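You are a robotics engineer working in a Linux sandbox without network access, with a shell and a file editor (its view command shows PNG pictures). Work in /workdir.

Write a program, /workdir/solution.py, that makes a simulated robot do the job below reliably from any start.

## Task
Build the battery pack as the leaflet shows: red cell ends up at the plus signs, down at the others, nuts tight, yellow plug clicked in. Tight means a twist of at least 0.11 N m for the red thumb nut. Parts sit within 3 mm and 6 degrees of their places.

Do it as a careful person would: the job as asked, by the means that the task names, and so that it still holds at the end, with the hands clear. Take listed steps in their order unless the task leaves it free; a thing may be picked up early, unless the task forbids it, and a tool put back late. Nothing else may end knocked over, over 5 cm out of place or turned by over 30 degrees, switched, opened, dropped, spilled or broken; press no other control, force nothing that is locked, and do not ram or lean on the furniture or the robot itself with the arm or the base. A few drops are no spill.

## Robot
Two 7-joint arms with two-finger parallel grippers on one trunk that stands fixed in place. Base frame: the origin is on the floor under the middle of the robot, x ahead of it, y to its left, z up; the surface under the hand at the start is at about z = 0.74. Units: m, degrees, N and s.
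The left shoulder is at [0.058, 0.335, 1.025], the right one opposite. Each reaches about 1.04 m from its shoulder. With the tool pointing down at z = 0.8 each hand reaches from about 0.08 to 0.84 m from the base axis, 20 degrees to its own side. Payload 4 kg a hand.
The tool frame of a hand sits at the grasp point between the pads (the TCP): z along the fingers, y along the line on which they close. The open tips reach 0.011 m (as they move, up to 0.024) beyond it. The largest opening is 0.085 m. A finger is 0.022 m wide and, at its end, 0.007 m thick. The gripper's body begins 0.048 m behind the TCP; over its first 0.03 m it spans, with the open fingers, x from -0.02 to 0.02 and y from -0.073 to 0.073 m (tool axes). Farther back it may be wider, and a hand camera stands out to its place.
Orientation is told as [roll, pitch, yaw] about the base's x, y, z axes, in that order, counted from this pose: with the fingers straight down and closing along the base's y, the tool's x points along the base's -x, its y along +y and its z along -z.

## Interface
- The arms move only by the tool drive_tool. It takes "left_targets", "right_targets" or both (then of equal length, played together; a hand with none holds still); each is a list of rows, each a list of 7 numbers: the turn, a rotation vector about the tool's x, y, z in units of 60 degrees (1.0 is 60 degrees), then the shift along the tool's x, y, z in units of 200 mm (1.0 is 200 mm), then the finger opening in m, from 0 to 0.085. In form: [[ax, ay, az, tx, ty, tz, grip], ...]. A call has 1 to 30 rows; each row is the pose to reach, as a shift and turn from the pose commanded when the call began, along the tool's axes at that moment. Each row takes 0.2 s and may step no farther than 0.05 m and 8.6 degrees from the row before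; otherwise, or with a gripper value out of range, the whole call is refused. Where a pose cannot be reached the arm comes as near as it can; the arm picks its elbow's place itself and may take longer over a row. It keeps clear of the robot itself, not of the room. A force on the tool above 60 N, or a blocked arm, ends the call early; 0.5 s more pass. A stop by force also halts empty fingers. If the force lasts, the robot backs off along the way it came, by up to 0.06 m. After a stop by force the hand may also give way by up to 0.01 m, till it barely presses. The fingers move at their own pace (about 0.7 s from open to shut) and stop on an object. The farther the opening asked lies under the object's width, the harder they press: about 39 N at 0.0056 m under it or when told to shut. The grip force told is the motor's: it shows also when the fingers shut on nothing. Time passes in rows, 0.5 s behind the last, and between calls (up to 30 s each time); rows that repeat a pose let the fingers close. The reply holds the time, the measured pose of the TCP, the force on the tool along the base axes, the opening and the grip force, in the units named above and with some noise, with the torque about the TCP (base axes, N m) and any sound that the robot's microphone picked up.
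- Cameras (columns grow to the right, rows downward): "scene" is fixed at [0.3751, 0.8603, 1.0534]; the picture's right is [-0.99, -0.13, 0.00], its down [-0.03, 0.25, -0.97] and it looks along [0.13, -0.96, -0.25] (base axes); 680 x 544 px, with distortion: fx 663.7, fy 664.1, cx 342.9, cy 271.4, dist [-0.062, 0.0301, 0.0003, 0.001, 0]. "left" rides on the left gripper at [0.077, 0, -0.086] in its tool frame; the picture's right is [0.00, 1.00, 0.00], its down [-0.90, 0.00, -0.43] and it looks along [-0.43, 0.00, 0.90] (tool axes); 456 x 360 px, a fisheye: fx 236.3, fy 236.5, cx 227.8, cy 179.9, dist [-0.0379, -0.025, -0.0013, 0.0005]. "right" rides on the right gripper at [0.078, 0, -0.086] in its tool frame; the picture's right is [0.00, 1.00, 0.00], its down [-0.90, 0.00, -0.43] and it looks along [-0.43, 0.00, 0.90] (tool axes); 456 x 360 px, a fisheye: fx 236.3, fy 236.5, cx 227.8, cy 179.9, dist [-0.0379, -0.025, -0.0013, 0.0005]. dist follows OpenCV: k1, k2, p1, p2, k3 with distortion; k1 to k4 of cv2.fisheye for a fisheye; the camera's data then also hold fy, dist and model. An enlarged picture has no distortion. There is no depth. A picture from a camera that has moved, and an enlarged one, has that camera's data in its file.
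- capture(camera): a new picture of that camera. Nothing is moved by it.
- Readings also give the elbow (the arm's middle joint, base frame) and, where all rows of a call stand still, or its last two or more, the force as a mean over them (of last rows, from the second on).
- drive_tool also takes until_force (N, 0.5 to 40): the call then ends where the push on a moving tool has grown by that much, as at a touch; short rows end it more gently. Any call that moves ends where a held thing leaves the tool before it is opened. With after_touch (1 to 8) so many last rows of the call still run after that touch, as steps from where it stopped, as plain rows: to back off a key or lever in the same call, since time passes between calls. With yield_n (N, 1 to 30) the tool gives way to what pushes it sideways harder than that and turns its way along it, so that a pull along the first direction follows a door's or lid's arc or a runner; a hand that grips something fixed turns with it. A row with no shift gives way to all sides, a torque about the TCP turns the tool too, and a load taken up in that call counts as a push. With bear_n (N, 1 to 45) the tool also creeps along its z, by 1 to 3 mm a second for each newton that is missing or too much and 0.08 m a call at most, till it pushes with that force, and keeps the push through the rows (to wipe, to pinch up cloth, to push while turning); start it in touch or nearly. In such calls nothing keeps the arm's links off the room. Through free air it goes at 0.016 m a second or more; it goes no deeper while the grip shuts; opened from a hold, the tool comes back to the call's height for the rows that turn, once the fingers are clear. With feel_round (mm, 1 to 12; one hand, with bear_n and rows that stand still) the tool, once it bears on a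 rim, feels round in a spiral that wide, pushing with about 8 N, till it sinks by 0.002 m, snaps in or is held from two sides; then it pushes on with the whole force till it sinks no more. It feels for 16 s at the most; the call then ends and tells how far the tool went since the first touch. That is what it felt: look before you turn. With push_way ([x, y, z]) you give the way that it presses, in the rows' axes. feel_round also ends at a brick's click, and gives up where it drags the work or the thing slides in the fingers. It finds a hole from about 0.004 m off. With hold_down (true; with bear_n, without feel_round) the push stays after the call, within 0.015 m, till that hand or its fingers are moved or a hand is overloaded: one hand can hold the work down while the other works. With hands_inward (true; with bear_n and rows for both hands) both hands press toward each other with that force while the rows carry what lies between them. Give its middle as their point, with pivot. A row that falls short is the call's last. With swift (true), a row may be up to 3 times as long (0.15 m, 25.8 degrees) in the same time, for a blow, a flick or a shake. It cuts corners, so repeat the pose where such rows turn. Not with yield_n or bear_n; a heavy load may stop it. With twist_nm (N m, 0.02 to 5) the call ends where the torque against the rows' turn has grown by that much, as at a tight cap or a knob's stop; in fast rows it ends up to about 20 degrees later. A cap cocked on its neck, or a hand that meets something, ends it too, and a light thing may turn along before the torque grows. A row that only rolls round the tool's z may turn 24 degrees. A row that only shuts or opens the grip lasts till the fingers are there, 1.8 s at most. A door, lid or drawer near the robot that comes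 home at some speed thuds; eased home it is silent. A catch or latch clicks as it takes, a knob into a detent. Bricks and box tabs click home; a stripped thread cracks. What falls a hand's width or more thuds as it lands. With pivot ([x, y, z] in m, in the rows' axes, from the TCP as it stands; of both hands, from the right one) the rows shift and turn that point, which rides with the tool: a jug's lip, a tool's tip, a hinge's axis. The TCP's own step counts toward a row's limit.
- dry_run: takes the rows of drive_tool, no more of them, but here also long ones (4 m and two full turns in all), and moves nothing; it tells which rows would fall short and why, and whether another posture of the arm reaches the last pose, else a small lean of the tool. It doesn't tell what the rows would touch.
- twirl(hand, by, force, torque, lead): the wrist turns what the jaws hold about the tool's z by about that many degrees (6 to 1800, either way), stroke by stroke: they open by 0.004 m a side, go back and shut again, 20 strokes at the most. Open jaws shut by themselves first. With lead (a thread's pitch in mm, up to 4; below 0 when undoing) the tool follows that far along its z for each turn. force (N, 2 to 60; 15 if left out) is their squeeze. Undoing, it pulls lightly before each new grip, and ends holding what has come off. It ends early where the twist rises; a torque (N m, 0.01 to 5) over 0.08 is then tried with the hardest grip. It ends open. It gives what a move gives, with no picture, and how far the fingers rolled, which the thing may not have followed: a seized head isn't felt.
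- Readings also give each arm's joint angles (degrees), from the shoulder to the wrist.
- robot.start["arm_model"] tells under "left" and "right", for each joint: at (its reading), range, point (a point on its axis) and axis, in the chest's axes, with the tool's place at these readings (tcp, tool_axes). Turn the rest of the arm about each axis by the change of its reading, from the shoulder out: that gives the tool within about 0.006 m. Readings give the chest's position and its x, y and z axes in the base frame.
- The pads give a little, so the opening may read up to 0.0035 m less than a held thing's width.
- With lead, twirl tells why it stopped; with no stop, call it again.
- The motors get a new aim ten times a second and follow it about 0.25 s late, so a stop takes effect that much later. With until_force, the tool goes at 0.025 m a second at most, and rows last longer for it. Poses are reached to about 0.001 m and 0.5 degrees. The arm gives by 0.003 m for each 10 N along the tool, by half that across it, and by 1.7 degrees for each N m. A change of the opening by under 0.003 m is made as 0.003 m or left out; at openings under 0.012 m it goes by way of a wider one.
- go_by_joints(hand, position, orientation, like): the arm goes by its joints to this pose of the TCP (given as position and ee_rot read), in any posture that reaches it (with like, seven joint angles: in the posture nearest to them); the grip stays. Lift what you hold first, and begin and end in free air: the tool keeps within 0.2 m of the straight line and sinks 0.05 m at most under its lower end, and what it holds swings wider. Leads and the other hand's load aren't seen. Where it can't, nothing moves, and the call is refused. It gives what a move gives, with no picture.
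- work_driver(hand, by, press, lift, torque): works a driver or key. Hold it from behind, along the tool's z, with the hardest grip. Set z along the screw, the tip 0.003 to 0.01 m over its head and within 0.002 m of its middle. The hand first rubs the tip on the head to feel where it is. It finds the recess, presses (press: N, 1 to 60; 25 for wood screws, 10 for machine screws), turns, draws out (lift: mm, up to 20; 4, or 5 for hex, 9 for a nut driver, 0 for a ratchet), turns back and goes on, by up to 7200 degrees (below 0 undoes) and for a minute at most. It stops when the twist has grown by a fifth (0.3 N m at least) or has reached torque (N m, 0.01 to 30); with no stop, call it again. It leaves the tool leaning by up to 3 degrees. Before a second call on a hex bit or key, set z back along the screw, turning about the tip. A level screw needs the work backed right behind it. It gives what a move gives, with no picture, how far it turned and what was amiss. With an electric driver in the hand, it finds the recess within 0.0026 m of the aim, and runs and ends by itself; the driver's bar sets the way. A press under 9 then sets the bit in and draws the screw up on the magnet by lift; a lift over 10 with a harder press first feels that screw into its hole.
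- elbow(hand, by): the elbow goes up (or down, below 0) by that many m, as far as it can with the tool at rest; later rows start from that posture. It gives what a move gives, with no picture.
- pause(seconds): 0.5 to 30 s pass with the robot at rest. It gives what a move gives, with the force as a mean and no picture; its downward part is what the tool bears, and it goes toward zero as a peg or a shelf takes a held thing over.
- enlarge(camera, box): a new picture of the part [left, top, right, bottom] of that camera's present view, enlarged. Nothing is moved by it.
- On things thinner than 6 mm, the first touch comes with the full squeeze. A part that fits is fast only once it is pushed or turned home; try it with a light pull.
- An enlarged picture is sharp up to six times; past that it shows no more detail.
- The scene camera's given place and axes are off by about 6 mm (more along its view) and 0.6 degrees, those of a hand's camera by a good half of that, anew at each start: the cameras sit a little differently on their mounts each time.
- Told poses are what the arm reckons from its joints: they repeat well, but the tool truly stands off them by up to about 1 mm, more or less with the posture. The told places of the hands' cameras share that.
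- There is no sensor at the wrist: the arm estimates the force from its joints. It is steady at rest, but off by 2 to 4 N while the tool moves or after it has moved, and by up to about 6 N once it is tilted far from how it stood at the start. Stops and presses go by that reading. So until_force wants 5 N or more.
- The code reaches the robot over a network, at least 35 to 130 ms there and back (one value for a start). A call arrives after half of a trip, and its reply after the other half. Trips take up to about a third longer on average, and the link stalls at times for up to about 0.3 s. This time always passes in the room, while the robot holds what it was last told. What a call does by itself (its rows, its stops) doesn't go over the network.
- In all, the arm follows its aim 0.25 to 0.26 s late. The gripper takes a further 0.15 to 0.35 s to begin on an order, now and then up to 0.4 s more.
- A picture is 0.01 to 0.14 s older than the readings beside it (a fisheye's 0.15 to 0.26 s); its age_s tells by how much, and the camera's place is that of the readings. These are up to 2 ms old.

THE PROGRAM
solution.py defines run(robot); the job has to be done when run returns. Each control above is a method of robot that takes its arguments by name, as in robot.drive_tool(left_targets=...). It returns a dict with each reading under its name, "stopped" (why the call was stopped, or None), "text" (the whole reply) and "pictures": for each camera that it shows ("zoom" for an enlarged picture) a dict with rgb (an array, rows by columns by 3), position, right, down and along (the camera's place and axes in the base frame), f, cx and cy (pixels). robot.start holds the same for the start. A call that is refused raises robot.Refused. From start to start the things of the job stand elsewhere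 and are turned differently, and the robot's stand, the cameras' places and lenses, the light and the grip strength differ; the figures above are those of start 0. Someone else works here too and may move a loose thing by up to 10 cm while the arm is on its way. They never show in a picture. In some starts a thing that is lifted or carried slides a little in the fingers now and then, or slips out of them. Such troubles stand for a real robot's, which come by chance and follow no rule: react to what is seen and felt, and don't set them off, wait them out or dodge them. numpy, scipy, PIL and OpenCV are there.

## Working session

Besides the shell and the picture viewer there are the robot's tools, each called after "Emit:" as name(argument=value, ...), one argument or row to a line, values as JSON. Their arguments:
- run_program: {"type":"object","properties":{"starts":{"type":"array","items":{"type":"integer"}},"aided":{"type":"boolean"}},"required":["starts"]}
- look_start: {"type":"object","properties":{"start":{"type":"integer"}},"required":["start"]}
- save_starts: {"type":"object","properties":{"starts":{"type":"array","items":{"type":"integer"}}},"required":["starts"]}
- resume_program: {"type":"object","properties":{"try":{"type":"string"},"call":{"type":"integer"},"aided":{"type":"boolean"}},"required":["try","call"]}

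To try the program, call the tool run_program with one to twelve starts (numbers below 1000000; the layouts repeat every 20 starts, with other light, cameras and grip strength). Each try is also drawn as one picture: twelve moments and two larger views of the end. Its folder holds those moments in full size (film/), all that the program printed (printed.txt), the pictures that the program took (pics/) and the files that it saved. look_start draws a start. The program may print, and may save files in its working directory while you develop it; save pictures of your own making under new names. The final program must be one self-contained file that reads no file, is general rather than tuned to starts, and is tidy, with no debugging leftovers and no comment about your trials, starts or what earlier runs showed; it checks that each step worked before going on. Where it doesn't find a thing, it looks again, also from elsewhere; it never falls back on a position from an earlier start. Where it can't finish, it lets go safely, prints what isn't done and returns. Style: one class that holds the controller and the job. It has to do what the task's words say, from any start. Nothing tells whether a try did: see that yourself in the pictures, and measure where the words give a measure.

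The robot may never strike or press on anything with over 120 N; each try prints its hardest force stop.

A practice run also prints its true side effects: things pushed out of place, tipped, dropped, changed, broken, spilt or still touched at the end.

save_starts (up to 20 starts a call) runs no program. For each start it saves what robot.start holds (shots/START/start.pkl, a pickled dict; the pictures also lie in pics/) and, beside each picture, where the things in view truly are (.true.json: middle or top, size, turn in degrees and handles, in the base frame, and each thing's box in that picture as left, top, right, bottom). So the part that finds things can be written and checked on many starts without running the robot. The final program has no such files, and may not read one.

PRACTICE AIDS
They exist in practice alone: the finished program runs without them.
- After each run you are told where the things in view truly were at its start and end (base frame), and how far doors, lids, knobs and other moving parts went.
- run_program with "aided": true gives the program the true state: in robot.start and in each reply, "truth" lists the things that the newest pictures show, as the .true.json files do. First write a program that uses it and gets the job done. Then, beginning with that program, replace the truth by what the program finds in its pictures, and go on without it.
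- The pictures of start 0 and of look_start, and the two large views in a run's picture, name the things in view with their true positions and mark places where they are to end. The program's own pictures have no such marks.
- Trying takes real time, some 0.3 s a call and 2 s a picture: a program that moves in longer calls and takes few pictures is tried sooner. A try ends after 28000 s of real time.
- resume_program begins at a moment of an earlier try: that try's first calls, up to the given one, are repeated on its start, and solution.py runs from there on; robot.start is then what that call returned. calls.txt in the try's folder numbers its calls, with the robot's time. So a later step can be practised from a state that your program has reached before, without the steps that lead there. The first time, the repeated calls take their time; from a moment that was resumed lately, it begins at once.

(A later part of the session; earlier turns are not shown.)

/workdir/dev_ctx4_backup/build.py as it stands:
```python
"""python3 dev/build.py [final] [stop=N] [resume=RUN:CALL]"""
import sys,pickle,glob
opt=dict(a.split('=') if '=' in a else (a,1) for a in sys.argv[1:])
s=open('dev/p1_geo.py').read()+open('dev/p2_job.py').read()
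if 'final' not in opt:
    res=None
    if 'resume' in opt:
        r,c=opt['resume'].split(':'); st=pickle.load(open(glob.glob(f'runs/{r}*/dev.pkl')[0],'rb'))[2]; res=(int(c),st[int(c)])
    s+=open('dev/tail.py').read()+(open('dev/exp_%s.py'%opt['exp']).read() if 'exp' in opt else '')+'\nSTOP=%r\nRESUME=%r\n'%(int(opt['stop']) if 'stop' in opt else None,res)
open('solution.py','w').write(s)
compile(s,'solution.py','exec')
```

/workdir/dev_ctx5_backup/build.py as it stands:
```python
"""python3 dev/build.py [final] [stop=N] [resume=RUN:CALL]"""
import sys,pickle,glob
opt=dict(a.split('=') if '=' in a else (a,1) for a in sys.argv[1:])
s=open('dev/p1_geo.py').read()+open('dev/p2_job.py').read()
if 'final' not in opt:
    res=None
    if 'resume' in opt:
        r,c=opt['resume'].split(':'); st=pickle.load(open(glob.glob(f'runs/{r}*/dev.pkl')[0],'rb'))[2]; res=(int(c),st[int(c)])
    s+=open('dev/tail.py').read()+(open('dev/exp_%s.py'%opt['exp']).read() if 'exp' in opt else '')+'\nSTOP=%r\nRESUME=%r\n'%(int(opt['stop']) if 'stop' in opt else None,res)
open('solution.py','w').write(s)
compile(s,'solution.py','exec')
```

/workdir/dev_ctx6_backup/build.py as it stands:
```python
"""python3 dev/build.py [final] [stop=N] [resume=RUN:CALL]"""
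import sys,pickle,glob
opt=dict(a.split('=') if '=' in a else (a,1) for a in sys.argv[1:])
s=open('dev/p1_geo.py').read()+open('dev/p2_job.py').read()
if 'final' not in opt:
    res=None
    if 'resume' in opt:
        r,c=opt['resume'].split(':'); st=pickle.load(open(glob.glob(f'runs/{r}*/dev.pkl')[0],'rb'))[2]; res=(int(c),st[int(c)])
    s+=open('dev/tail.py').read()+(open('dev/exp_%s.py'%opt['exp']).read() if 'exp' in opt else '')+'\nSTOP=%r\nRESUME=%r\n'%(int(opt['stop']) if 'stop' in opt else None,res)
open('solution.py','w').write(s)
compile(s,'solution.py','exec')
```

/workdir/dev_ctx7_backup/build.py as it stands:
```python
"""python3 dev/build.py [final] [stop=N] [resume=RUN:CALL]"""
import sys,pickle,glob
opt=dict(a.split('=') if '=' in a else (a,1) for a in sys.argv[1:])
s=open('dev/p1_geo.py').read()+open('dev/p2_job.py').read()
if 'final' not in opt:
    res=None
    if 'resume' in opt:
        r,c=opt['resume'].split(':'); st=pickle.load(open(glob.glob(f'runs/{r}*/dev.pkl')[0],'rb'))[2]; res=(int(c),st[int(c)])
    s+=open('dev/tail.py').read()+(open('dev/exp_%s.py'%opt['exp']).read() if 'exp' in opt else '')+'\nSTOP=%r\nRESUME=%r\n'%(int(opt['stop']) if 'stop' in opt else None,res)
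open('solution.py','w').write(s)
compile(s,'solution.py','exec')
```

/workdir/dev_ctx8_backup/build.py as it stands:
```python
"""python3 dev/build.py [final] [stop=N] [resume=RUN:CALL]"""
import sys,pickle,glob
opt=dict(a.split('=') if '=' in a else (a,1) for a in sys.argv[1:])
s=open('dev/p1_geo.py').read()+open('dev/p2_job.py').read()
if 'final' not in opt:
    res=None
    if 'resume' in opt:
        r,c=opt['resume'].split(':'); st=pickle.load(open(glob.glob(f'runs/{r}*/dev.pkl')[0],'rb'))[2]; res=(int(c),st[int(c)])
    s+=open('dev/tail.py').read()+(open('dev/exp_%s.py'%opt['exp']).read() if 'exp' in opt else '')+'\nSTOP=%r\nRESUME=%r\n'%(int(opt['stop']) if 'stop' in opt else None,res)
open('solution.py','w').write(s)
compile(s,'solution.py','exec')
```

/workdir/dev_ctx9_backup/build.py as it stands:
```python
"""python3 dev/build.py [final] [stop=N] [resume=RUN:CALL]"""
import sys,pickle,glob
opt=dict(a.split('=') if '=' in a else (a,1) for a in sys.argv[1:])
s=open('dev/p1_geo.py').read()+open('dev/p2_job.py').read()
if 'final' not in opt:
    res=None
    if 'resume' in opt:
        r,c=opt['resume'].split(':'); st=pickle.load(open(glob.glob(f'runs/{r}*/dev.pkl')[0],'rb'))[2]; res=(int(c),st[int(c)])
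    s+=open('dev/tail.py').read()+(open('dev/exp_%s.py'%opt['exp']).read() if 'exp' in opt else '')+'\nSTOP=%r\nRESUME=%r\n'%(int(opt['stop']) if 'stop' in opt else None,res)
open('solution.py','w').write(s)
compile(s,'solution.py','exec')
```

Emit:
run_program(
  starts=[1005,1016,1018,1019],
  aided=true,
)

```text
start 1005: the program ran to its end; ended at 235 s after 146 calls; force stops 0; side effects: none; picture: runs/025_start1005/film.png
truly, at the start (base frame, m): green cell middle [0.44, 0.346, 0.759], turned -89.0 degrees; green cell middle [0.44, 0.304, 0.759], turned -89.0 degrees; green cell middle [0.441, 0.262, 0.759], turned -89.0 degrees; green cell middle [0.442, 0.22, 0.759], turned -89.0 degrees; green cell middle [0.443, 0.178, 0.759], turned -89.0 degrees; green cell middle [0.444, 0.136, 0.759], turned -89.0 degrees; grey cell frame middle [0.455, -0.281, 0.747], turned -77.0 degrees; copper link middle [0.458, -0.021, 0.748], turned -110.0 degrees; copper link middle [0.518, -0.435, 0.748], turned 37.0 degrees; copper link middle [0.679, -0.359, 0.748], turned 13.0 degrees; blue pack cover middle [0.563, -0.28, 0.747], turned -76.0 degrees; red thumb nut middle [0.661, 0.273, 0.746], turned 114.0 degrees; red thumb nut middle [0.513, 0.223, 0.746], turned 130.0 degrees; yellow arming plug middle [0.74, 0.19, 0.746], turned -38.0 degrees; cell board middle [0.442, 0.241, 0.745], turned -89.0 degrees; cell holder middle [0.58, 0.001, 0.784], turned -88.0 degrees
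truly, at the end (base frame, m): green cell middle [0.44, 0.346, 0.759], turned -89.0 degrees; green cell middle [0.44, 0.304, 0.759], turned -89.0 degrees; green cell middle [0.441, 0.262, 0.759], turned -89.0 degrees; green cell middle [0.442, 0.22, 0.759], turned -89.0 degrees; green cell middle [0.443, 0.178, 0.759], turned -89.0 degrees; green cell middle [0.444, 0.136, 0.759], turned -89.0 degrees; grey cell frame middle [0.579, 0.013, 0.791], turned -88.0 degrees; copper link middle [0.458, -0.021, 0.748], turned -110.0 degrees; copper link middle [0.518, -0.435, 0.748], turned 37.0 degrees; copper link middle [0.679, -0.359, 0.748], turned 13.0 degrees; blue pack cover middle [0.579, 0.013, 0.805], turned 92.0 degrees; red thumb nut middle [0.661, 0.273, 0.746], turned 114.0 degrees; red thumb nut middle [0.513, 0.223, 0.746], turned 130.0 degrees; yellow arming plug middle [0.74, 0.19, 0.746], turned -38.0 degrees; cell board middle [0.442, 0.241, 0.745], turned -89.0 degrees; folded yellow club t-shirt middle [0.415, 0.672, 0.771], turned -87.0 degrees
frame push
Trouble: the frame isn't seen in its seat.
cover dips
The pack is built.

start 1016: the program ran to its end; ended at 186 s after 121 calls; force stops 0; side effects: none; picture: runs/025_start1016/film.png
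truly, at the start (base frame, m): green cell middle [0.432, 0.25, 0.759], turned -97.0 degrees; green cell middle [0.427, 0.209, 0.759], turned -97.0 degrees; green cell middle [0.422, 0.167, 0.759], turned -97.0 degrees; green cell middle [0.417, 0.125, 0.759], turned -97.0 degrees; green cell middle [0.413, 0.083, 0.759], turned -97.0 degrees; green cell middle [0.408, 0.042, 0.759], turned -97.0 degrees; grey cell frame middle [0.398, -0.275, 0.747], turned -79.0 degrees; copper link middle [0.451, -0.135, 0.748], turned -34.0 degrees; copper link middle [0.628, -0.039, 0.748], turned 142.0 degrees; copper link middle [0.522, -0.275, 0.748], turned 102.0 degrees; blue pack cover middle [0.661, -0.389, 0.747], turned -139.0 degrees; red thumb nut middle [0.659, 0.375, 0.746], turned 143.0 degrees; red thumb nut middle [0.638, 0.175, 0.746], turned 85.0 degrees; yellow arming plug middle [0.648, 0.094, 0.746], turned -131.0 degrees; plug rest middle [0.556, 0.149, 0.746], turned -92.0 degrees; cell board middle [0.42, 0.146, 0.745], turned -97.0 degrees
truly, at the end (base frame, m): green cell middle [0.432, 0.25, 0.759], turned -97.0 degrees; green cell middle [0.427, 0.209, 0.759], turned -97.0 degrees; green cell middle [0.422, 0.167, 0.759], turned -97.0 degrees; green cell middle [0.417, 0.125, 0.759], turned -97.0 degrees; green cell middle [0.413, 0.083, 0.759], turned -97.0 degrees; green cell middle [0.408, 0.042, 0.759], turned -97.0 degrees; grey cell frame middle [0.538, -0.061, 0.791], turned -92.0 degrees; copper link middle [0.451, -0.135, 0.748], turned -34.0 degrees; copper link middle [0.628, -0.039, 0.748], turned 142.0 degrees; copper link middle [0.522, -0.275, 0.748], turned 102.0 degrees; blue pack cover middle [0.538, -0.061, 0.805], turned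 -93.0 degrees; red thumb nut middle [0.659, 0.375, 0.746], turned 143.0 degrees; red thumb nut middle [0.638, 0.175, 0.746], turned 85.0 degrees; yellow arming plug middle [0.648, 0.094, 0.746], turned -131.0 degrees; folded yellow club t-shirt middle [0.426, 0.609, 0.771], turned -91.0 degrees; cell board middle [0.42, 0.146, 0.745], turned -97.0 degrees
frame dips
cover push
The pack is built.

start 1018: the program ran to its end; ended at 220 s after 143 calls; force stops 0; side effects: none; picture: runs/025_start1018/film.png
truly, at the start (base frame, m): green cell middle [0.46, 0.268, 0.759], turned -100.0 degrees; green cell middle [0.453, 0.226, 0.759], turned -100.0 degrees; green cell middle [0.446, 0.185, 0.759], turned -100.0 degrees; green cell middle [0.438, 0.144, 0.759], turned -100.0 degrees; green cell middle [0.431, 0.102, 0.759], turned -100.0 degrees; green cell middle [0.424, 0.061, 0.759], turned -100.0 degrees; grey cell frame middle [0.379, -0.211, 0.747], turned -78.0 degrees; copper link middle [0.635, -0.408, 0.748], turned 45.0 degrees; copper link middle [0.393, -0.074, 0.748], turned -14.0 degrees; copper link middle [0.646, -0.283, 0.748], turned 92.0 degrees; blue pack cover middle [0.486, -0.283, 0.747], turned 86.0 degrees; red thumb nut middle [0.553, 0.426, 0.746], turned 17.0 degrees; red thumb nut middle [0.703, 0.231, 0.746], turned 9.0 degrees; yellow arming plug middle [0.616, 0.165, 0.746], turned -137.0 degrees; plug rest middle [0.553, 0.194, 0.746], turned -96.0 degrees; cell board middle [0.442, 0.164, 0.745], turned -100.0 degrees
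truly, at the end (base frame, m): green cell middle [0.46, 0.268, 0.759], turned -100.0 degrees; green cell middle [0.453, 0.226, 0.759], turned -100.0 degrees; green cell middle [0.446, 0.185, 0.759], turned -100.0 degrees; green cell middle [0.438, 0.144, 0.759], turned -100.0 degrees; green cell middle [0.431, 0.102, 0.759], turned -100.0 degrees; green cell middle [0.424, 0.061, 0.759], turned -100.0 degrees; grey cell frame middle [0.523, -0.013, 0.791], turned -96.0 degrees; copper link middle [0.635, -0.408, 0.748], turned 45.0 degrees; copper link middle [0.393, -0.074, 0.748], turned -14.0 degrees; copper link middle [0.646, -0.283, 0.748], turned 92.0 degrees; blue pack cover middle [0.523, -0.014, 0.805], turned 84.0 degrees; red thumb nut middle [0.553, 0.426, 0.746], turned 17.0 degrees; red thumb nut middle [0.703, 0.231, 0.746], turned 9.0 degrees; yellow arming plug middle [0.616, 0.165, 0.746], turned -137.0 degrees; folded yellow club t-shirt middle [0.45, 0.661, 0.771], turned -94.0 degrees; folded yellow club t-shirt middle [0.454, 0.665, 0.75], turned -97.0 degrees
frame push
Trouble: the frame isn't seen in its seat.
cover push
The pack is built.

start 1019: the program ran to its end; ended at 193 s after 114 calls; force stops 0; side effects: none; picture: runs/025_start1019/film.png
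truly, at the start (base frame, m): green cell middle [0.433, 0.32, 0.759], turned -88.0 degrees; green cell middle [0.434, 0.278, 0.759], turned -88.0 degrees; green cell middle [0.435, 0.236, 0.759], turned -88.0 degrees; green cell middle [0.437, 0.194, 0.759], turned -88.0 degrees; green cell middle [0.438, 0.152, 0.759], turned -88.0 degrees; green cell middle [0.44, 0.11, 0.759], turned -88.0 degrees; grey cell frame middle [0.471, -0.267, 0.747], turned -79.0 degrees; copper link middle [0.672, -0.385, 0.748], turned -112.0 degrees; copper link middle [0.676, -0.08, 0.748], turned -45.0 degrees; copper link middle [0.64, -0.242, 0.748], turned -71.0 degrees; blue pack cover middle [0.578, -0.241, 0.747], turned -90.0 degrees; red thumb nut middle [0.527, 0.428, 0.746], turned 172.0 degrees; red thumb nut middle [0.521, 0.356, 0.746], turned -17.0 degrees; yellow arming plug middle [0.646, 0.184, 0.746], turned 31.0 degrees; plug rest middle [0.562, 0.231, 0.746], turned -83.0 degrees; cell board middle [0.436, 0.215, 0.745], turned -88.0 degrees
truly, at the end (base frame, m): green cell middle [0.433, 0.32, 0.759], turned -88.0 degrees; green cell middle [0.434, 0.278, 0.759], turned -88.0 degrees; green cell middle [0.435, 0.236, 0.759], turned -88.0 degrees; green cell middle [0.437, 0.194, 0.759], turned -88.0 degrees; green cell middle [0.438, 0.152, 0.759], turned -88.0 degrees; green cell middle [0.44, 0.11, 0.759], turned -88.0 degrees; grey cell frame middle [0.576, 0.022, 0.791], turned -83.0 degrees; copper link middle [0.672, -0.385, 0.748], turned -112.0 degrees; copper link middle [0.676, -0.08, 0.748], turned -45.0 degrees; copper link middle [0.64, -0.242, 0.748], turned -71.0 degrees; blue pack cover middle [0.577, 0.022, 0.805], turned -83.0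 degrees; red thumb nut middle [0.527, 0.428, 0.746], turned 172.0 degrees; red thumb nut middle [0.521, 0.356, 0.746], turned -17.0 degrees; yellow arming plug middle [0.646, 0.184, 0.746], turned 31.0 degrees; folded yellow club t-shirt middle [0.363, 0.666, 0.771], turned -82.0 degrees; cell board middle [0.436, 0.215, 0.745], turned -88.0 degrees
frame push
cover push
The pack is built.
```

```bash
cd /workdir && for d in runs/025*; do echo "== $d"; grep -a "measure_held\|^   held\|dip \|short\|BAD\|PRINT\|bear<" $d/log.txt | sed 's/.*measure_held.* q \([0-9.]*\).*/q\1/; s/.*held \[\(.*\)\]/(\1)/; s/.*lag \([-0-9.]*\).*/lag \1;/; s/.*bear<.*/bear/; s/snapped.*//' | tr '\n' ' ' | sed 's/PRINT/\n/g; s/  */ /g'; echo; done
```

```text
== runs/025_start1005

 frame push q0.90 (-0.44 -0.13 -27.59 | -0.1 0.1 -0.1) bear bear short 19.10 
 Trouble: the frame isn't seen in its seat. q0.87 (0.22 -0.13 -27.43 | 0.1 -4.0 -0.2) lag 6.36; q0.86 (0.16 -0.09 -27.23 | 0.2 -4.0 -0.1) lag 0.66; short -0.09 
 cover dips q0.99 (0.20 -0.21 -27.20 | -0.2 0.1 0.0) q0.94 (0.29 -0.44 -26.81 | -0.1 -0.0 0.0) lag 0.90; short 0.27 
 The pack is built. 
== runs/025_start1016

 frame dips q0.93 (-0.78 -0.15 -30.76 | -0.0 0.1 0.0) q0.93 (-0.75 -0.24 -30.71 | 0.0 0.1 -0.2) lag 4.01; q0.93 (-0.97 0.21 -30.70 | 0.0 1.9 -0.4) lag 4.13; q0.93 (-1.19 -0.00 -30.66 | 0.0 3.1 -0.7) lag 4.09; lag 4.09; BAD DIPS OVER q0.90 (-1.49 -0.04 -30.63 | -0.1 3.2 -0.8) lag 0.22; short 0.02 
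 cover push q1.00 (-0.54 -0.13 -30.64 | -0.1 -0.1 -180.0) short -0.05 
 The pack is built. 
== runs/025_start1018

 frame push q0.90 (-0.77 -0.29 -26.94 | -0.2 0.2 -0.0) bear bear short 18.96 
 Trouble: the frame isn't seen in its seat. q0.91 (-0.35 -0.03 -27.65 | 0.3 -4.2 -0.1) lag 6.50; q0.89 (-0.28 -0.31 -27.67 | 0.4 -4.2 -0.0) lag 0.40; short -0.28 
 cover push q1.00 (0.18 -0.30 -27.13 | -0.0 -0.0 179.8) short 0.78 
 The pack is built. 
== runs/025_start1019

 frame push q0.93 (-0.12 0.02 -26.50 | 0.0 0.2 -0.1) bear bear short -0.70 
 cover push q1.00 (0.53 -0.03 -27.10 | -0.0 -0.2 -179.9) short -0.01 
 The pack is built. 
```

```bash
cd /workdir && python3 dev/build.py && rm -rf dev_ctx10_backup && cp -r dev dev_ctx10_backup
```

```text
(no output)
```

Emit:
run_program(
  starts=[1100,1102,1104,1105,1107,1108,1110,1113,1114,1118,1109,1112],
)

```text
start 1100: the program ran to its end; ended at 1362 s after 562 calls; force stops 0; side effects: none; picture: runs/026_start1100/film.png
truly, at the start (base frame, m): green cell middle [0.493, 0.286, 0.759], turned -98.0 degrees; green cell middle [0.487, 0.245, 0.759], turned -98.0 degrees; green cell middle [0.482, 0.203, 0.759], turned -98.0 degrees; green cell middle [0.476, 0.162, 0.759], turned -98.0 degrees; green cell middle [0.47, 0.12, 0.759], turned -98.0 degrees; green cell middle [0.464, 0.078, 0.759], turned -98.0 degrees; grey cell frame middle [0.446, -0.28, 0.747], turned -78.0 degrees; copper link middle [0.687, 0.019, 0.748], turned 4.0 degrees; copper link middle [0.73, -0.351, 0.748], turned 39.0 degrees; copper link middle [0.48, 0.009, 0.748], turned 22.0 degrees; blue pack cover middle [0.576, -0.319, 0.747], turned -99.0 degrees; red thumb nut middle [0.599, 0.343, 0.746], turned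 83.0 degrees; red thumb nut middle [0.709, 0.273, 0.746], turned 20.0 degrees; yellow arming plug middle [0.564, 0.188, 0.746], turned -127.0 degrees; cell board middle [0.479, 0.182, 0.745], turned -98.0 degrees; plug rest middle [0.632, 0.186, 0.746], turned -95.0 degrees
truly, at the end (base frame, m): green cell middle [0.598, -0.086, 0.771], turned -4.0 degrees; green cell middle [0.602, -0.034, 0.771], turned -5.0 degrees; green cell middle [0.607, 0.017, 0.771], turned -5.0 degrees; green cell middle [0.6, -0.06, 0.771], turned 175.0 degrees; green cell middle [0.604, -0.009, 0.771], turned 175.0 degrees; green cell middle [0.609, 0.044, 0.771], turned 175.0 degrees; grey cell frame middle [0.604, -0.021, 0.791], turned -95.0 degrees; blue pack cover middle [0.603, -0.022, 0.805], turned -95.0 degrees; red thumb nut middle [0.595, -0.113, 0.818], turned -15.0 degrees; red thumb nut middle [0.612, 0.07, 0.818], turned 34.0 degrees; yellow arming plug middle [0.593, -0.137, 0.77], turned -95.0 degrees; folded yellow club t-shirt middle [0.524, 0.653, 0.771], turned -94.0 degrees; folded yellow club t-shirt middle [0.528, 0.657, 0.75], turned -96.0 degrees; cell board middle [0.479, 0.182, 0.745], turned -98.0 degrees; damper middle [0.329, -0.764, 0.8], turned -95.0 degrees; damper middle [0.393, -0.769, 0.8], turned -95.0 degrees
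The pack is built.

start 1102: the program ran to its end; ended at 1317 s after 581 calls; force stops 0; side effects: none; picture: runs/026_start1102/film.png
truly, at the start (base frame, m): green cell middle [0.419, 0.324, 0.759], turned -94.0 degrees; green cell middle [0.416, 0.282, 0.759], turned -94.0 degrees; green cell middle [0.413, 0.24, 0.759], turned -94.0 degrees; green cell middle [0.41, 0.198, 0.759], turned -94.0 degrees; green cell middle [0.407, 0.156, 0.759], turned -94.0 degrees; green cell middle [0.404, 0.114, 0.759], turned -94.0 degrees; grey cell frame middle [0.438, -0.092, 0.747], turned -88.0 degrees; copper link middle [0.609, -0.164, 0.748], turned 112.0 degrees; copper link middle [0.385, -0.05, 0.748], turned 85.0 degrees; copper link middle [0.621, -0.36, 0.748], turned 132.0 degrees; blue pack cover middle [0.506, -0.331, 0.747], turned -100.0 degrees; red thumb nut middle [0.501, 0.281, 0.746], turned 167.0 degrees; red thumb nut middle [0.657, 0.215, 0.746], turned -58.0 degrees; yellow arming plug middle [0.505, 0.189, 0.746], turned 79.0 degrees; cell board middle [0.412, 0.219, 0.745], turned -94.0 degrees; plug rest middle [0.564, 0.182, 0.746], turned -91.0 degrees
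truly, at the end (base frame, m): green cell middle [0.548, -0.093, 0.771], turned 2.0 degrees; green cell middle [0.549, -0.041, 0.771], turned -4.0 degrees; green cell middle [0.551, 0.011, 0.771], turned 3.0 degrees; green cell middle [0.549, -0.067, 0.771], turned 178.0 degrees; green cell middle [0.55, -0.015, 0.771], turned 177.0 degrees; green cell middle [0.551, 0.037, 0.771], turned -178.0 degrees; grey cell frame middle [0.549, -0.028, 0.791], turned -91.0 degrees; blue pack cover middle [0.549, -0.028, 0.805], turned -91.0 degrees; red thumb nut middle [0.547, -0.12, 0.818], turned 165.0 degrees; red thumb nut middle [0.551, 0.064, 0.818], turned -29.0 degrees; yellow arming plug middle [0.547, -0.144, 0.77], turned -91.0 degrees; cell board middle [0.412, 0.219, 0.745], turned -94.0 degrees; folded yellow club t-shirt middle [0.429, 0.644, 0.75], turned -93.0 degrees; plug rest middle [0.564, 0.182, 0.746], turned -91.0 degrees; red coil spring middle [0.482, -0.777, 0.769], turned -91.0 degrees
Trouble: the cell slipped out of the left hand.
Trouble: the nut is no longer where it was.
The pack is built.

start 1104: the program ran to its end; ended at 1366 s after 585 calls; force stops 0; side effects: none; picture: runs/026_start1104/film.png
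truly, at the start (base frame, m): green cell middle [0.364, 0.281, 0.759], turned -97.0 degrees; green cell middle [0.359, 0.239, 0.759], turned -97.0 degrees; green cell middle [0.354, 0.198, 0.759], turned -97.0 degrees; green cell middle [0.349, 0.156, 0.759], turned -97.0 degrees; green cell middle [0.344, 0.114, 0.759], turned -97.0 degrees; green cell middle [0.339, 0.072, 0.759], turned -97.0 degrees; grey cell frame middle [0.306, -0.235, 0.747], turned -86.0 degrees; copper link middle [0.555, 0.13, 0.748], turned 165.0 degrees; copper link middle [0.335, -0.069, 0.748], turned -124.0 degrees; copper link middle [0.489, -0.258, 0.748], turned -21.0 degrees; blue pack cover middle [0.395, -0.313, 0.747], turned -86.0 degrees; red thumb nut middle [0.525, 0.44, 0.746], turned -20.0 degrees; red thumb nut middle [0.487, 0.283, 0.746], turned -123.0 degrees; yellow arming plug middle [0.44, 0.243, 0.746], turned 72.0 degrees; plug rest middle [0.484, 0.187, 0.746], turned -96.0 degrees; leaflet middle [0.678, -0.098, 0.873], turned -96.0 degrees
truly, at the end (base frame, m): green cell middle [0.452, -0.034, 0.771], turned -5.0 degrees; green cell middle [0.457, 0.018, 0.771], turned -6.0 degrees; green cell middle [0.449, -0.06, 0.771], turned 174.0 degrees; green cell middle [0.454, -0.008, 0.771], turned 175.0 degrees; green cell middle [0.46, 0.043, 0.771], turned 175.0 degrees; green cell middle [0.446, -0.085, 0.771], turned 0.0 degrees; grey cell frame middle [0.453, -0.021, 0.791], turned -96.0 degrees; blue pack cover middle [0.453, -0.021, 0.805], turned -96.0 degrees; red thumb nut middle [0.443, -0.112, 0.818], turned -17.0 degrees; red thumb nut middle [0.462, 0.071, 0.818], turned -99.0 degrees; yellow arming plug middle [0.44, -0.136, 0.77], turned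 -96.0 degrees; folded yellow club t-shirt middle [0.385, 0.655, 0.771], turned -95.0 degrees; folded yellow club t-shirt middle [0.388, 0.659, 0.75], turned -97.0 degrees; cell board middle [0.351, 0.177, 0.745], turned -97.0 degrees; plug rest middle [0.484, 0.187, 0.746], turned -96.0 degrees; red coil spring middle [0.323, -0.762, 0.769], turned -96.0 degrees
Trouble: the plug slipped out of the right hand.
The pack is built.

start 1105: the program ran to its end; ended at 1332 s after 572 calls; force stops 0; side effects: none; picture: runs/026_start1105/film.png
truly, at the start (base frame, m): green cell middle [0.44, 0.346, 0.759], turned -89.0 degrees; green cell middle [0.44, 0.304, 0.759], turned -89.0 degrees; green cell middle [0.441, 0.262, 0.759], turned -89.0 degrees; green cell middle [0.442, 0.22, 0.759], turned -89.0 degrees; green cell middle [0.443, 0.178, 0.759], turned -89.0 degrees; green cell middle [0.444, 0.136, 0.759], turned -89.0 degrees; grey cell frame middle [0.455, -0.281, 0.747], turned -77.0 degrees; copper link middle [0.458, -0.021, 0.748], turned -110.0 degrees; copper link middle [0.518, -0.435, 0.748], turned 37.0 degrees; copper link middle [0.679, -0.359, 0.748], turned 13.0 degrees; blue pack cover middle [0.563, -0.28, 0.747], turned -76.0 degrees; red thumb nut middle [0.661, 0.273, 0.746], turned 114.0 degrees; red thumb nut middle [0.513, 0.223, 0.746], turned 130.0 degrees; yellow arming plug middle [0.74, 0.19, 0.746], turned -38.0 degrees; cell board middle [0.442, 0.241, 0.745], turned -89.0 degrees; plug rest middle [0.581, 0.223, 0.746], turned -88.0 degrees
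truly, at the end (base frame, m): green cell middle [0.582, -0.052, 0.771], turned 10.0 degrees; green cell middle [0.58, 0.0, 0.771], turned 2.0 degrees; green cell middle [0.578, 0.052, 0.771], turned 2.0 degrees; green cell middle [0.581, -0.026, 0.771], turned -178.0 degrees; green cell middle [0.579, 0.026, 0.771], turned -179.0 degrees; green cell middle [0.577, 0.078, 0.771], turned -172.0 degrees; grey cell frame middle [0.579, 0.014, 0.791], turned -88.0 degrees; blue pack cover middle [0.58, 0.014, 0.805], turned 92.0 degrees; red thumb nut middle [0.583, -0.078, 0.818], turned 145.0 degrees; red thumb nut middle [0.576, 0.105, 0.818], turned 150.0 degrees; yellow arming plug middle [0.584, -0.102, 0.77], turned -88.0 degrees; cell board middle [0.442, 0.241, 0.745], turned -89.0 degrees; plug rest middle [0.581, 0.223, 0.746], turned -88.0 degrees; damper middle [0.402, -0.757, 0.8], turned -88.0 degrees; damper middle [0.466, -0.755, 0.8], turned -88.0 degrees; red coil spring middle [0.559, -0.738, 0.769], turned -88.0 degrees
Trouble: the frame slipped out of the right hand.
The pack is built.

start 1107: the program ran to its end; ended at 1278 s after 545 calls; force stops 0; side effects: none; picture: runs/026_start1107/film.png
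truly, at the start (base frame, m): green cell middle [0.45, 0.366, 0.759], turned -98.0 degrees; green cell middle [0.445, 0.324, 0.759], turned -98.0 degrees; green cell middle [0.439, 0.283, 0.759], turned -98.0 degrees; green cell middle [0.433, 0.241, 0.759], turned -98.0 degrees; green cell middle [0.427, 0.2, 0.759], turned -98.0 degrees; green cell middle [0.422, 0.158, 0.759], turned -98.0 degrees; grey cell frame middle [0.464, -0.315, 0.747], turned 97.0 degrees; copper link middle [0.463, -0.093, 0.748], turned -112.0 degrees; copper link middle [0.654, 0.067, 0.748], turned -37.0 degrees; copper link middle [0.545, -0.286, 0.748], turned -4.0 degrees; blue pack cover middle [0.652, -0.27, 0.747], turned -110.0 degrees; red thumb nut middle [0.622, 0.397, 0.746], turned 54.0 degrees; red thumb nut middle [0.59, 0.308, 0.746], turned 143.0 degrees; yellow arming plug middle [0.611, 0.157, 0.746], turned -41.0 degrees; cell board middle [0.436, 0.262, 0.745], turned -98.0 degrees; plug rest middle [0.565, 0.201, 0.746], turned -84.0 degrees
truly, at the end (base frame, m): green cell middle [0.585, -0.074, 0.771], turned 7.0 degrees; green cell middle [0.58, -0.022, 0.771], turned 7.0 degrees; green cell middle [0.574, 0.03, 0.771], turned 7.0 degrees; green cell middle [0.583, -0.048, 0.771], turned -173.0 degrees; green cell middle [0.577, 0.003, 0.771], turned -173.0 degrees; green cell middle [0.571, 0.056, 0.771], turned -174.0 degrees; grey cell frame middle [0.578, -0.009, 0.791], turned 96.0 degrees; blue pack cover middle [0.578, -0.009, 0.805], turned -84.0 degrees; red thumb nut middle [0.588, -0.101, 0.818], turned 64.0 degrees; red thumb nut middle [0.568, 0.082, 0.818], turned 162.0 degrees; yellow arming plug middle [0.591, -0.125, 0.77], turned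 -84.0 degrees; folded yellow club t-shirt middle [0.368, 0.637, 0.771], turned -82.0 degrees; cell board middle [0.436, 0.262, 0.745], turned -98.0 degrees; folded yellow club t-shirt middle [0.37, 0.642, 0.75], turned -85.0 degrees; plug rest middle [0.565, 0.201, 0.746], turned -84.0 degrees; damper middle [0.455, -0.79, 0.8], turned -84.0 degrees
The pack is built.

start 1108: the program ran to its end; ended at 1287 s after 537 calls; force stops 0; side effects: none; picture: runs/026_start1108/film.png
truly, at the start (base frame, m): green cell middle [0.448, 0.28, 0.759], turned -101.0 degrees; green cell middle [0.44, 0.239, 0.759], turned -101.0 degrees; green cell middle [0.431, 0.198, 0.759], turned -101.0 degrees; green cell middle [0.423, 0.156, 0.759], turned -101.0 degrees; green cell middle [0.415, 0.115, 0.759], turned -101.0 degrees; green cell middle [0.407, 0.074, 0.759], turned -101.0 degrees; grey cell frame middle [0.424, -0.113, 0.747], turned -105.0 degrees; copper link middle [0.429, -0.272, 0.748], turned 4.0 degrees; copper link middle [0.606, -0.396, 0.748], turned 53.0 degrees; copper link middle [0.628, -0.083, 0.748], turned 22.0 degrees; blue pack cover middle [0.423, -0.433, 0.747], turned -130.0 degrees; red thumb nut middle [0.668, 0.279, 0.746], turned 16.0 degrees; red thumb nut middle [0.535, 0.2, 0.746], turned -68.0 degrees; yellow arming plug middle [0.515, 0.14, 0.746], turned 114.0 degrees; cell holder middle [0.543, -0.086, 0.784], turned -94.0 degrees; cell board middle [0.427, 0.177, 0.745], turned -101.0 degrees
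truly, at the end (base frame, m): green cell middle [0.54, -0.14, 0.771], turned -5.0 degrees; green cell middle [0.543, -0.088, 0.771], turned -6.0 degrees; green cell middle [0.547, -0.036, 0.771], turned -6.0 degrees; green cell middle [0.541, -0.114, 0.771], turned 174.0 degrees; green cell middle [0.545, -0.062, 0.771], turned 173.0 degrees; green cell middle [0.548, -0.01, 0.771], turned 174.0 degrees; grey cell frame middle [0.544, -0.075, 0.791], turned -94.0 degrees; blue pack cover middle [0.544, -0.075, 0.805], turned -94.0 degrees; red thumb nut middle [0.538, -0.166, 0.818], turned 26.0 degrees; red thumb nut middle [0.55, 0.017, 0.818], turned -102.0 degrees; yellow arming plug middle [0.536, -0.19, 0.77], turned -94.0 degrees; folded yellow club t-shirt middle [0.451, 0.599, 0.771], turned -93.0 degrees; folded yellow club t-shirt middle [0.454, 0.602, 0.75], turned -95.0 degrees; cell board middle [0.427, 0.177, 0.745], turned -101.0 degrees; plug rest middle [0.568, 0.134, 0.746], turned -94.0 degrees
Trouble: the nut is no longer where it was.
The pack is built.

start 1110: the program ran to its end; ended at 1227 s after 533 calls; force stops 0; side effects: none; picture: runs/026_start1110/film.png
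truly, at the start (base frame, m): green cell middle [0.364, 0.342, 0.759], turned -80.0 degrees; green cell middle [0.371, 0.3, 0.759], turned -80.0 degrees; green cell middle [0.379, 0.259, 0.759], turned -80.0 degrees; green cell middle [0.386, 0.218, 0.759], turned -80.0 degrees; green cell middle [0.393, 0.176, 0.759], turned -80.0 degrees; green cell middle [0.4, 0.135, 0.759], turned -80.0 degrees; grey cell frame middle [0.431, -0.187, 0.747], turned -81.0 degrees; copper link middle [0.759, -0.303, 0.748], turned -112.0 degrees; copper link middle [0.609, -0.355, 0.748], turned 2.0 degrees; copper link middle [0.393, -0.021, 0.748], turned -112.0 degrees; blue pack cover middle [0.532, -0.269, 0.747], turned -85.0 degrees; red thumb nut middle [0.441, 0.423, 0.746], turned -92.0 degrees; red thumb nut middle [0.492, 0.328, 0.746], turned -156.0 degrees; yellow arming plug middle [0.467, 0.249, 0.746], turned 24.0 degrees; cell holder middle [0.537, 0.01, 0.784], turned -85.0 degrees; cell board middle [0.382, 0.238, 0.745], turned -80.0 degrees
truly, at the end (base frame, m): green cell middle [0.543, -0.043, 0.771], turned 4.0 degrees; green cell middle [0.538, 0.009, 0.771], turned 6.0 degrees; green cell middle [0.533, 0.06, 0.771], turned 6.0 degrees; green cell middle [0.541, -0.018, 0.771], turned -175.0 degrees; green cell middle [0.536, 0.034, 0.771], turned -175.0 degrees; green cell middle [0.531, 0.086, 0.771], turned -174.0 degrees; grey cell frame middle [0.537, 0.022, 0.791], turned -84.0 degrees; blue pack cover middle [0.537, 0.022, 0.805], turned -84.0 degrees; red thumb nut middle [0.545, -0.07, 0.818], turned -120.0 degrees; red thumb nut middle [0.528, 0.113, 0.818], turned -161.0 degrees; yellow arming plug middle [0.548, -0.094, 0.77],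 turned -84.0 degrees; cell board middle [0.382, 0.238, 0.745], turned -80.0 degrees; folded yellow club t-shirt middle [0.336, 0.671, 0.771], turned -83.0 degrees; folded yellow club t-shirt middle [0.338, 0.676, 0.75], turned -86.0 degrees; plug rest middle [0.526, 0.232, 0.746], turned -85.0 degrees; damper middle [0.402, -0.757, 0.8], turned -85.0 degrees
The pack is built.

start 1113: the program ran to its end; ended at 1264 s after 539 calls; force stops 0; side effects: none; picture: runs/026_start1113/film.png
truly, at the start (base frame, m): green cell middle [0.394, 0.327, 0.759], turned -99.0 degrees; green cell middle [0.388, 0.286, 0.759], turned -99.0 degrees; green cell middle [0.381, 0.245, 0.759], turned -99.0 degrees; green cell middle [0.375, 0.203, 0.759], turned -99.0 degrees; green cell middle [0.368, 0.162, 0.759], turned -99.0 degrees; green cell middle [0.362, 0.12, 0.759], turned -99.0 degrees; grey cell frame middle [0.372, -0.238, 0.747], turned -92.0 degrees; copper link middle [0.355, -0.419, 0.748], turned -104.0 degrees; copper link middle [0.679, -0.395, 0.748], turned 121.0 degrees; copper link middle [0.599, -0.37, 0.748], turned -4.0 degrees; blue pack cover middle [0.434, -0.335, 0.747], turned -88.0 degrees; red thumb nut middle [0.486, 0.253, 0.746], turned 38.0 degrees; red thumb nut middle [0.552, 0.206, 0.746], turned -61.0 degrees; yellow arming plug middle [0.577, 0.122, 0.746], turned -59.0 degrees; plug rest middle [0.506, 0.153, 0.746], turned -92.0 degrees; cell board middle [0.378, 0.224, 0.745], turned -99.0 degrees
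truly, at the end (base frame, m): green cell middle [0.489, -0.122, 0.771], turned 6.0 degrees; green cell middle [0.49, -0.071, 0.771], turned -2.0 degrees; green cell middle [0.492, -0.018, 0.771], turned -1.0 degrees; green cell middle [0.49, -0.096, 0.771], turned 172.0 degrees; green cell middle [0.491, -0.045, 0.771], turned -180.0 degrees; green cell middle [0.493, 0.007, 0.771], turned -176.0 degrees; grey cell frame middle [0.49, -0.057, 0.791], turned -92.0 degrees; blue pack cover middle [0.491, -0.057, 0.805], turned -92.0 degrees; red thumb nut middle [0.488, -0.149, 0.818], turned 73.0 degrees; red thumb nut middle [0.493, 0.035, 0.818], turned -36.0 degrees; yellow arming plug middle [0.487, -0.173, 0.77], turned -91.0 degrees; folded yellow club t-shirt middle [0.37, 0.612, 0.771], turned -90.0 degrees; folded yellow club t-shirt middle [0.373, 0.616, 0.75], turned -93.0 degrees; cell board middle [0.378, 0.224, 0.745], turned -99.0 degrees; plug rest middle [0.506, 0.153, 0.746], turned -92.0 degrees
Trouble: the link is no longer where it was.
The pack is built.

start 1114: the program ran to its end; ended at 1455 s after 639 calls; force stops 0; side effects: none; picture: runs/026_start1114/film.png
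truly, at the start (base frame, m): green cell middle [0.562, 0.259, 0.759], turned -92.0 degrees; green cell middle [0.561, 0.217, 0.759], turned -92.0 degrees; green cell middle [0.559, 0.175, 0.759], turned -92.0 degrees; green cell middle [0.557, 0.133, 0.759], turned -92.0 degrees; green cell middle [0.556, 0.091, 0.759], turned -92.0 degrees; green cell middle [0.554, 0.049, 0.759], turned -92.0 degrees; grey cell frame middle [0.458, -0.303, 0.747], turned -92.0 degrees; copper link middle [0.492, -0.064, 0.748], turned 24.0 degrees; copper link middle [0.726, -0.178, 0.748], turned 51.0 degrees; copper link middle [0.53, -0.249, 0.748], turned 61.0 degrees; blue pack cover middle [0.679, -0.337, 0.747], turned 69.0 degrees; red thumb nut middle [0.751, 0.271, 0.746], turned 71.0 degrees; red thumb nut middle [0.757, 0.176, 0.746], turned 61.0 degrees; yellow arming plug middle [0.741, 0.096, 0.746], turned -60.0 degrees; cell board middle [0.558, 0.154, 0.745], turned -92.0 degrees; cell holder middle [0.64, -0.092, 0.784], turned -96.0 degrees
truly, at the end (base frame, m): green cell middle [0.635, -0.144, 0.771], turned -6.0 degrees; green cell middle [0.641, -0.093, 0.771], turned 114.0 degrees; green cell middle [0.646, -0.041, 0.771], turned -8.0 degrees; green cell middle [0.638, -0.119, 0.771], turned 168.0 degrees; green cell middle [0.643, -0.067, 0.771], turned 174.0 degrees; green cell middle [0.649, -0.015, 0.771], turned 175.0 degrees; grey cell frame middle [0.642, -0.08, 0.791], turned -96.0 degrees; blue pack cover middle [0.642, -0.079, 0.805], turned 84.0 degrees; red thumb nut middle [0.632, -0.171, 0.818], turned -140.0 degrees; red thumb nut middle [0.652, 0.012, 0.818], turned 84.0 degrees; yellow arming plug middle [0.63, -0.195, 0.77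], turned 84.0 degrees; folded yellow club t-shirt middle [0.577, 0.596, 0.771], turned -95.0 degrees; folded yellow club t-shirt middle [0.58, 0.6, 0.75], turned -98.0 degrees; cell board middle [0.558, 0.154, 0.745], turned -92.0 degrees; damper middle [0.353, -0.816, 0.8], turned -96.0 degrees; damper middle [0.417, -0.823, 0.8], turned -96.0 degrees
Trouble: the cell slipped out of the left hand.
Trouble: the link slipped out of the right hand.
Trouble: the plug slipped out of the left hand.
The pack is built.

start 1118: the program ran to its end; ended at 1342 s after 563 calls; force stops 0; side effects: none; picture: runs/026_start1118/film.png
truly, at the start (base frame, m): green cell middle [0.46, 0.268, 0.759], turned -100.0 degrees; green cell middle [0.453, 0.226, 0.759], turned -100.0 degrees; green cell middle [0.446, 0.185, 0.759], turned -100.0 degrees; green cell middle [0.438, 0.144, 0.759], turned -100.0 degrees; green cell middle [0.431, 0.102, 0.759], turned -100.0 degrees; green cell middle [0.424, 0.061, 0.759], turned -100.0 degrees; grey cell frame middle [0.379, -0.211, 0.747], turned -78.0 degrees; copper link middle [0.635, -0.408, 0.748], turned 45.0 degrees; copper link middle [0.393, -0.074, 0.748], turned -14.0 degrees; copper link middle [0.646, -0.283, 0.748], turned 92.0 degrees; blue pack cover middle [0.486, -0.283, 0.747], turned 86.0 degrees; red thumb nut middle [0.553, 0.426, 0.746], turned 17.0 degrees; red thumb nut middle [0.703, 0.231, 0.746], turned 9.0 degrees; yellow arming plug middle [0.616, 0.165, 0.746], turned -137.0 degrees; plug rest middle [0.553, 0.194, 0.746], turned -96.0 degrees; cell board middle [0.442, 0.164, 0.745], turned -100.0 degrees
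truly, at the end (base frame, m): green cell middle [0.522, -0.027, 0.771], turned -5.0 degrees; green cell middle [0.527, 0.025, 0.771], turned -5.0 degrees; green cell middle [0.52, -0.053, 0.771], turned 175.0 degrees; green cell middle [0.524, -0.001, 0.771], turned 174.0 degrees; green cell middle [0.53, 0.051, 0.771], turned 172.0 degrees; green cell middle [0.517, -0.079, 0.771], turned -6.0 degrees; grey cell frame middle [0.524, -0.014, 0.791], turned -95.0 degrees; blue pack cover middle [0.524, -0.014, 0.805], turned 84.0 degrees; red thumb nut middle [0.514, -0.105, 0.818], turned 20.0 degrees; red thumb nut middle [0.532, 0.078, 0.818], turned 23.0 degrees; yellow arming plug middle [0.512, -0.129, 0.77], turned -95.0 degrees; folded yellow club t-shirt middle [0.45, 0.661, 0.771], turned -94.0 degrees; folded yellow club t-shirt middle [0.454, 0.665, 0.75], turned -97.0 degrees; cell board middle [0.442, 0.164, 0.745], turned -100.0 degrees; plug rest middle [0.553, 0.194, 0.746], turned -96.0 degrees; red coil spring middle [0.4, -0.756, 0.769], turned -96.0 degrees
The pack is built.

start 1109: the program ran to its end; ended at 1394 s after 561 calls; force stops 0; side effects: none; picture: runs/026_start1109/film.png
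truly, at the start (base frame, m): green cell middle [0.616, 0.32, 0.759], turned -94.0 degrees; green cell middle [0.614, 0.278, 0.759], turned -94.0 degrees; green cell middle [0.611, 0.236, 0.759], turned -94.0 degrees; green cell middle [0.608, 0.194, 0.759], turned -94.0 degrees; green cell middle [0.606, 0.152, 0.759], turned -94.0 degrees; green cell middle [0.603, 0.111, 0.759], turned -94.0 degrees; grey cell frame middle [0.529, -0.321, 0.747], turned -97.0 degrees; copper link middle [0.754, -0.235, 0.748], turned -133.0 degrees; copper link middle [0.548, -0.179, 0.748], turned 67.0 degrees; copper link middle [0.739, -0.325, 0.748], turned -139.0 degrees; blue pack cover middle [0.662, -0.302, 0.747], turned -102.0 degrees; red thumb nut middle [0.824, 0.341, 0.746], turned 122.0 degrees; red thumb nut middle [0.71, 0.244, 0.746], turned 119.0 degrees; yellow arming plug middle [0.803, 0.136, 0.746], turned -37.0 degrees; cell board middle [0.61, 0.215, 0.745], turned -94.0 degrees; cell holder middle [0.713, -0.046, 0.784], turned -97.0 degrees
truly, at the end (base frame, m): green cell middle [0.707, -0.099, 0.771], turned -5.0 degrees; green cell middle [0.713, -0.048, 0.771], turned -7.0 degrees; green cell middle [0.72, 0.004, 0.771], turned -9.0 degrees; green cell middle [0.71, -0.073, 0.771], turned 174.0 degrees; green cell middle [0.716, -0.022, 0.771], turned 173.0 degrees; green cell middle [0.722, 0.03, 0.771], turned 173.0 degrees; grey cell frame middle [0.715, -0.034, 0.791], turned -97.0 degrees; blue pack cover middle [0.715, -0.034, 0.805], turned -97.0 degrees; red thumb nut middle [0.703, -0.125, 0.818], turned -104.0 degrees; red thumb nut middle [0.726, 0.057, 0.818], turned 92.0 degrees; yellow arming plug middle [0.7, -0.149, 0.77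], turned -97.0 degrees; damper middle [0.416, -0.766, 0.8], turned -97.0 degrees; cell board middle [0.61, 0.215, 0.745], turned -94.0 degrees; folded yellow club t-shirt middle [0.658, 0.643, 0.771], turned -96.0 degrees; damper middle [0.48, -0.774, 0.8], turned -97.0 degrees; folded yellow club t-shirt middle [0.661, 0.647, 0.75], turned -98.0 degrees
Trouble: the nut is no longer where it was.
The pack is built.

start 1112: the program ran to its end; ended at 1360 s after 559 calls; force stops 0; side effects: none; picture: runs/026_start1112/film.png
truly, at the start (base frame, m): green cell middle [0.533, 0.295, 0.759], turned -85.0 degrees; green cell middle [0.537, 0.253, 0.759], turned -85.0 degrees; green cell middle [0.54, 0.212, 0.759], turned -85.0 degrees; green cell middle [0.544, 0.17, 0.759], turned -85.0 degrees; green cell middle [0.548, 0.128, 0.759], turned -85.0 degrees; green cell middle [0.552, 0.086, 0.759], turned -85.0 degrees; grey cell frame middle [0.597, -0.304, 0.747], turned 100.0 degrees; copper link middle [0.781, -0.265, 0.748], turned 142.0 degrees; copper link middle [0.746, 0.025, 0.748], turned 29.0 degrees; copper link middle [0.708, -0.327, 0.748], turned 73.0 degrees; blue pack cover middle [0.832, -0.456, 0.747], turned -159.0 degrees; red thumb nut middle [0.692, 0.258, 0.746], turned 65.0 degrees; red thumb nut middle [0.609, 0.262, 0.746], turned -63.0 degrees; yellow arming plug middle [0.74, 0.139, 0.746], turned 137.0 degrees; cell board middle [0.542, 0.191, 0.745], turned -85.0 degrees; plug rest middle [0.67, 0.176, 0.746], turned -85.0 degrees
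truly, at the end (base frame, m): green cell middle [0.686, -0.098, 0.771], turned 7.0 degrees; green cell middle [0.681, -0.047, 0.771], turned 6.0 degrees; green cell middle [0.677, 0.005, 0.771], turned 4.0 degrees; green cell middle [0.683, -0.073, 0.771], turned -174.0 degrees; green cell middle [0.679, -0.02, 0.771], turned -175.0 degrees; green cell middle [0.674, 0.031, 0.771], turned -175.0 degrees; grey cell frame middle [0.68, -0.034, 0.791], turned 95.0 degrees; blue pack cover middle [0.681, -0.034, 0.805], turned -85.0 degrees; red thumb nut middle [0.672, 0.058, 0.818], turned 96.0 degrees; red thumb nut middle [0.689, -0.126, 0.818], turned 105.0 degrees; yellow arming plug middle [0.691, -0.149, 0.77], turned -84.0 degrees; folded yellow club t-shirt middle [0.481, 0.616, 0.771], turned -83.0 degrees; folded yellow club t-shirt middle [0.483, 0.62, 0.75], turned -86.0 degrees; cell board middle [0.542, 0.191, 0.745], turned -85.0 degrees
The pack is built.
```

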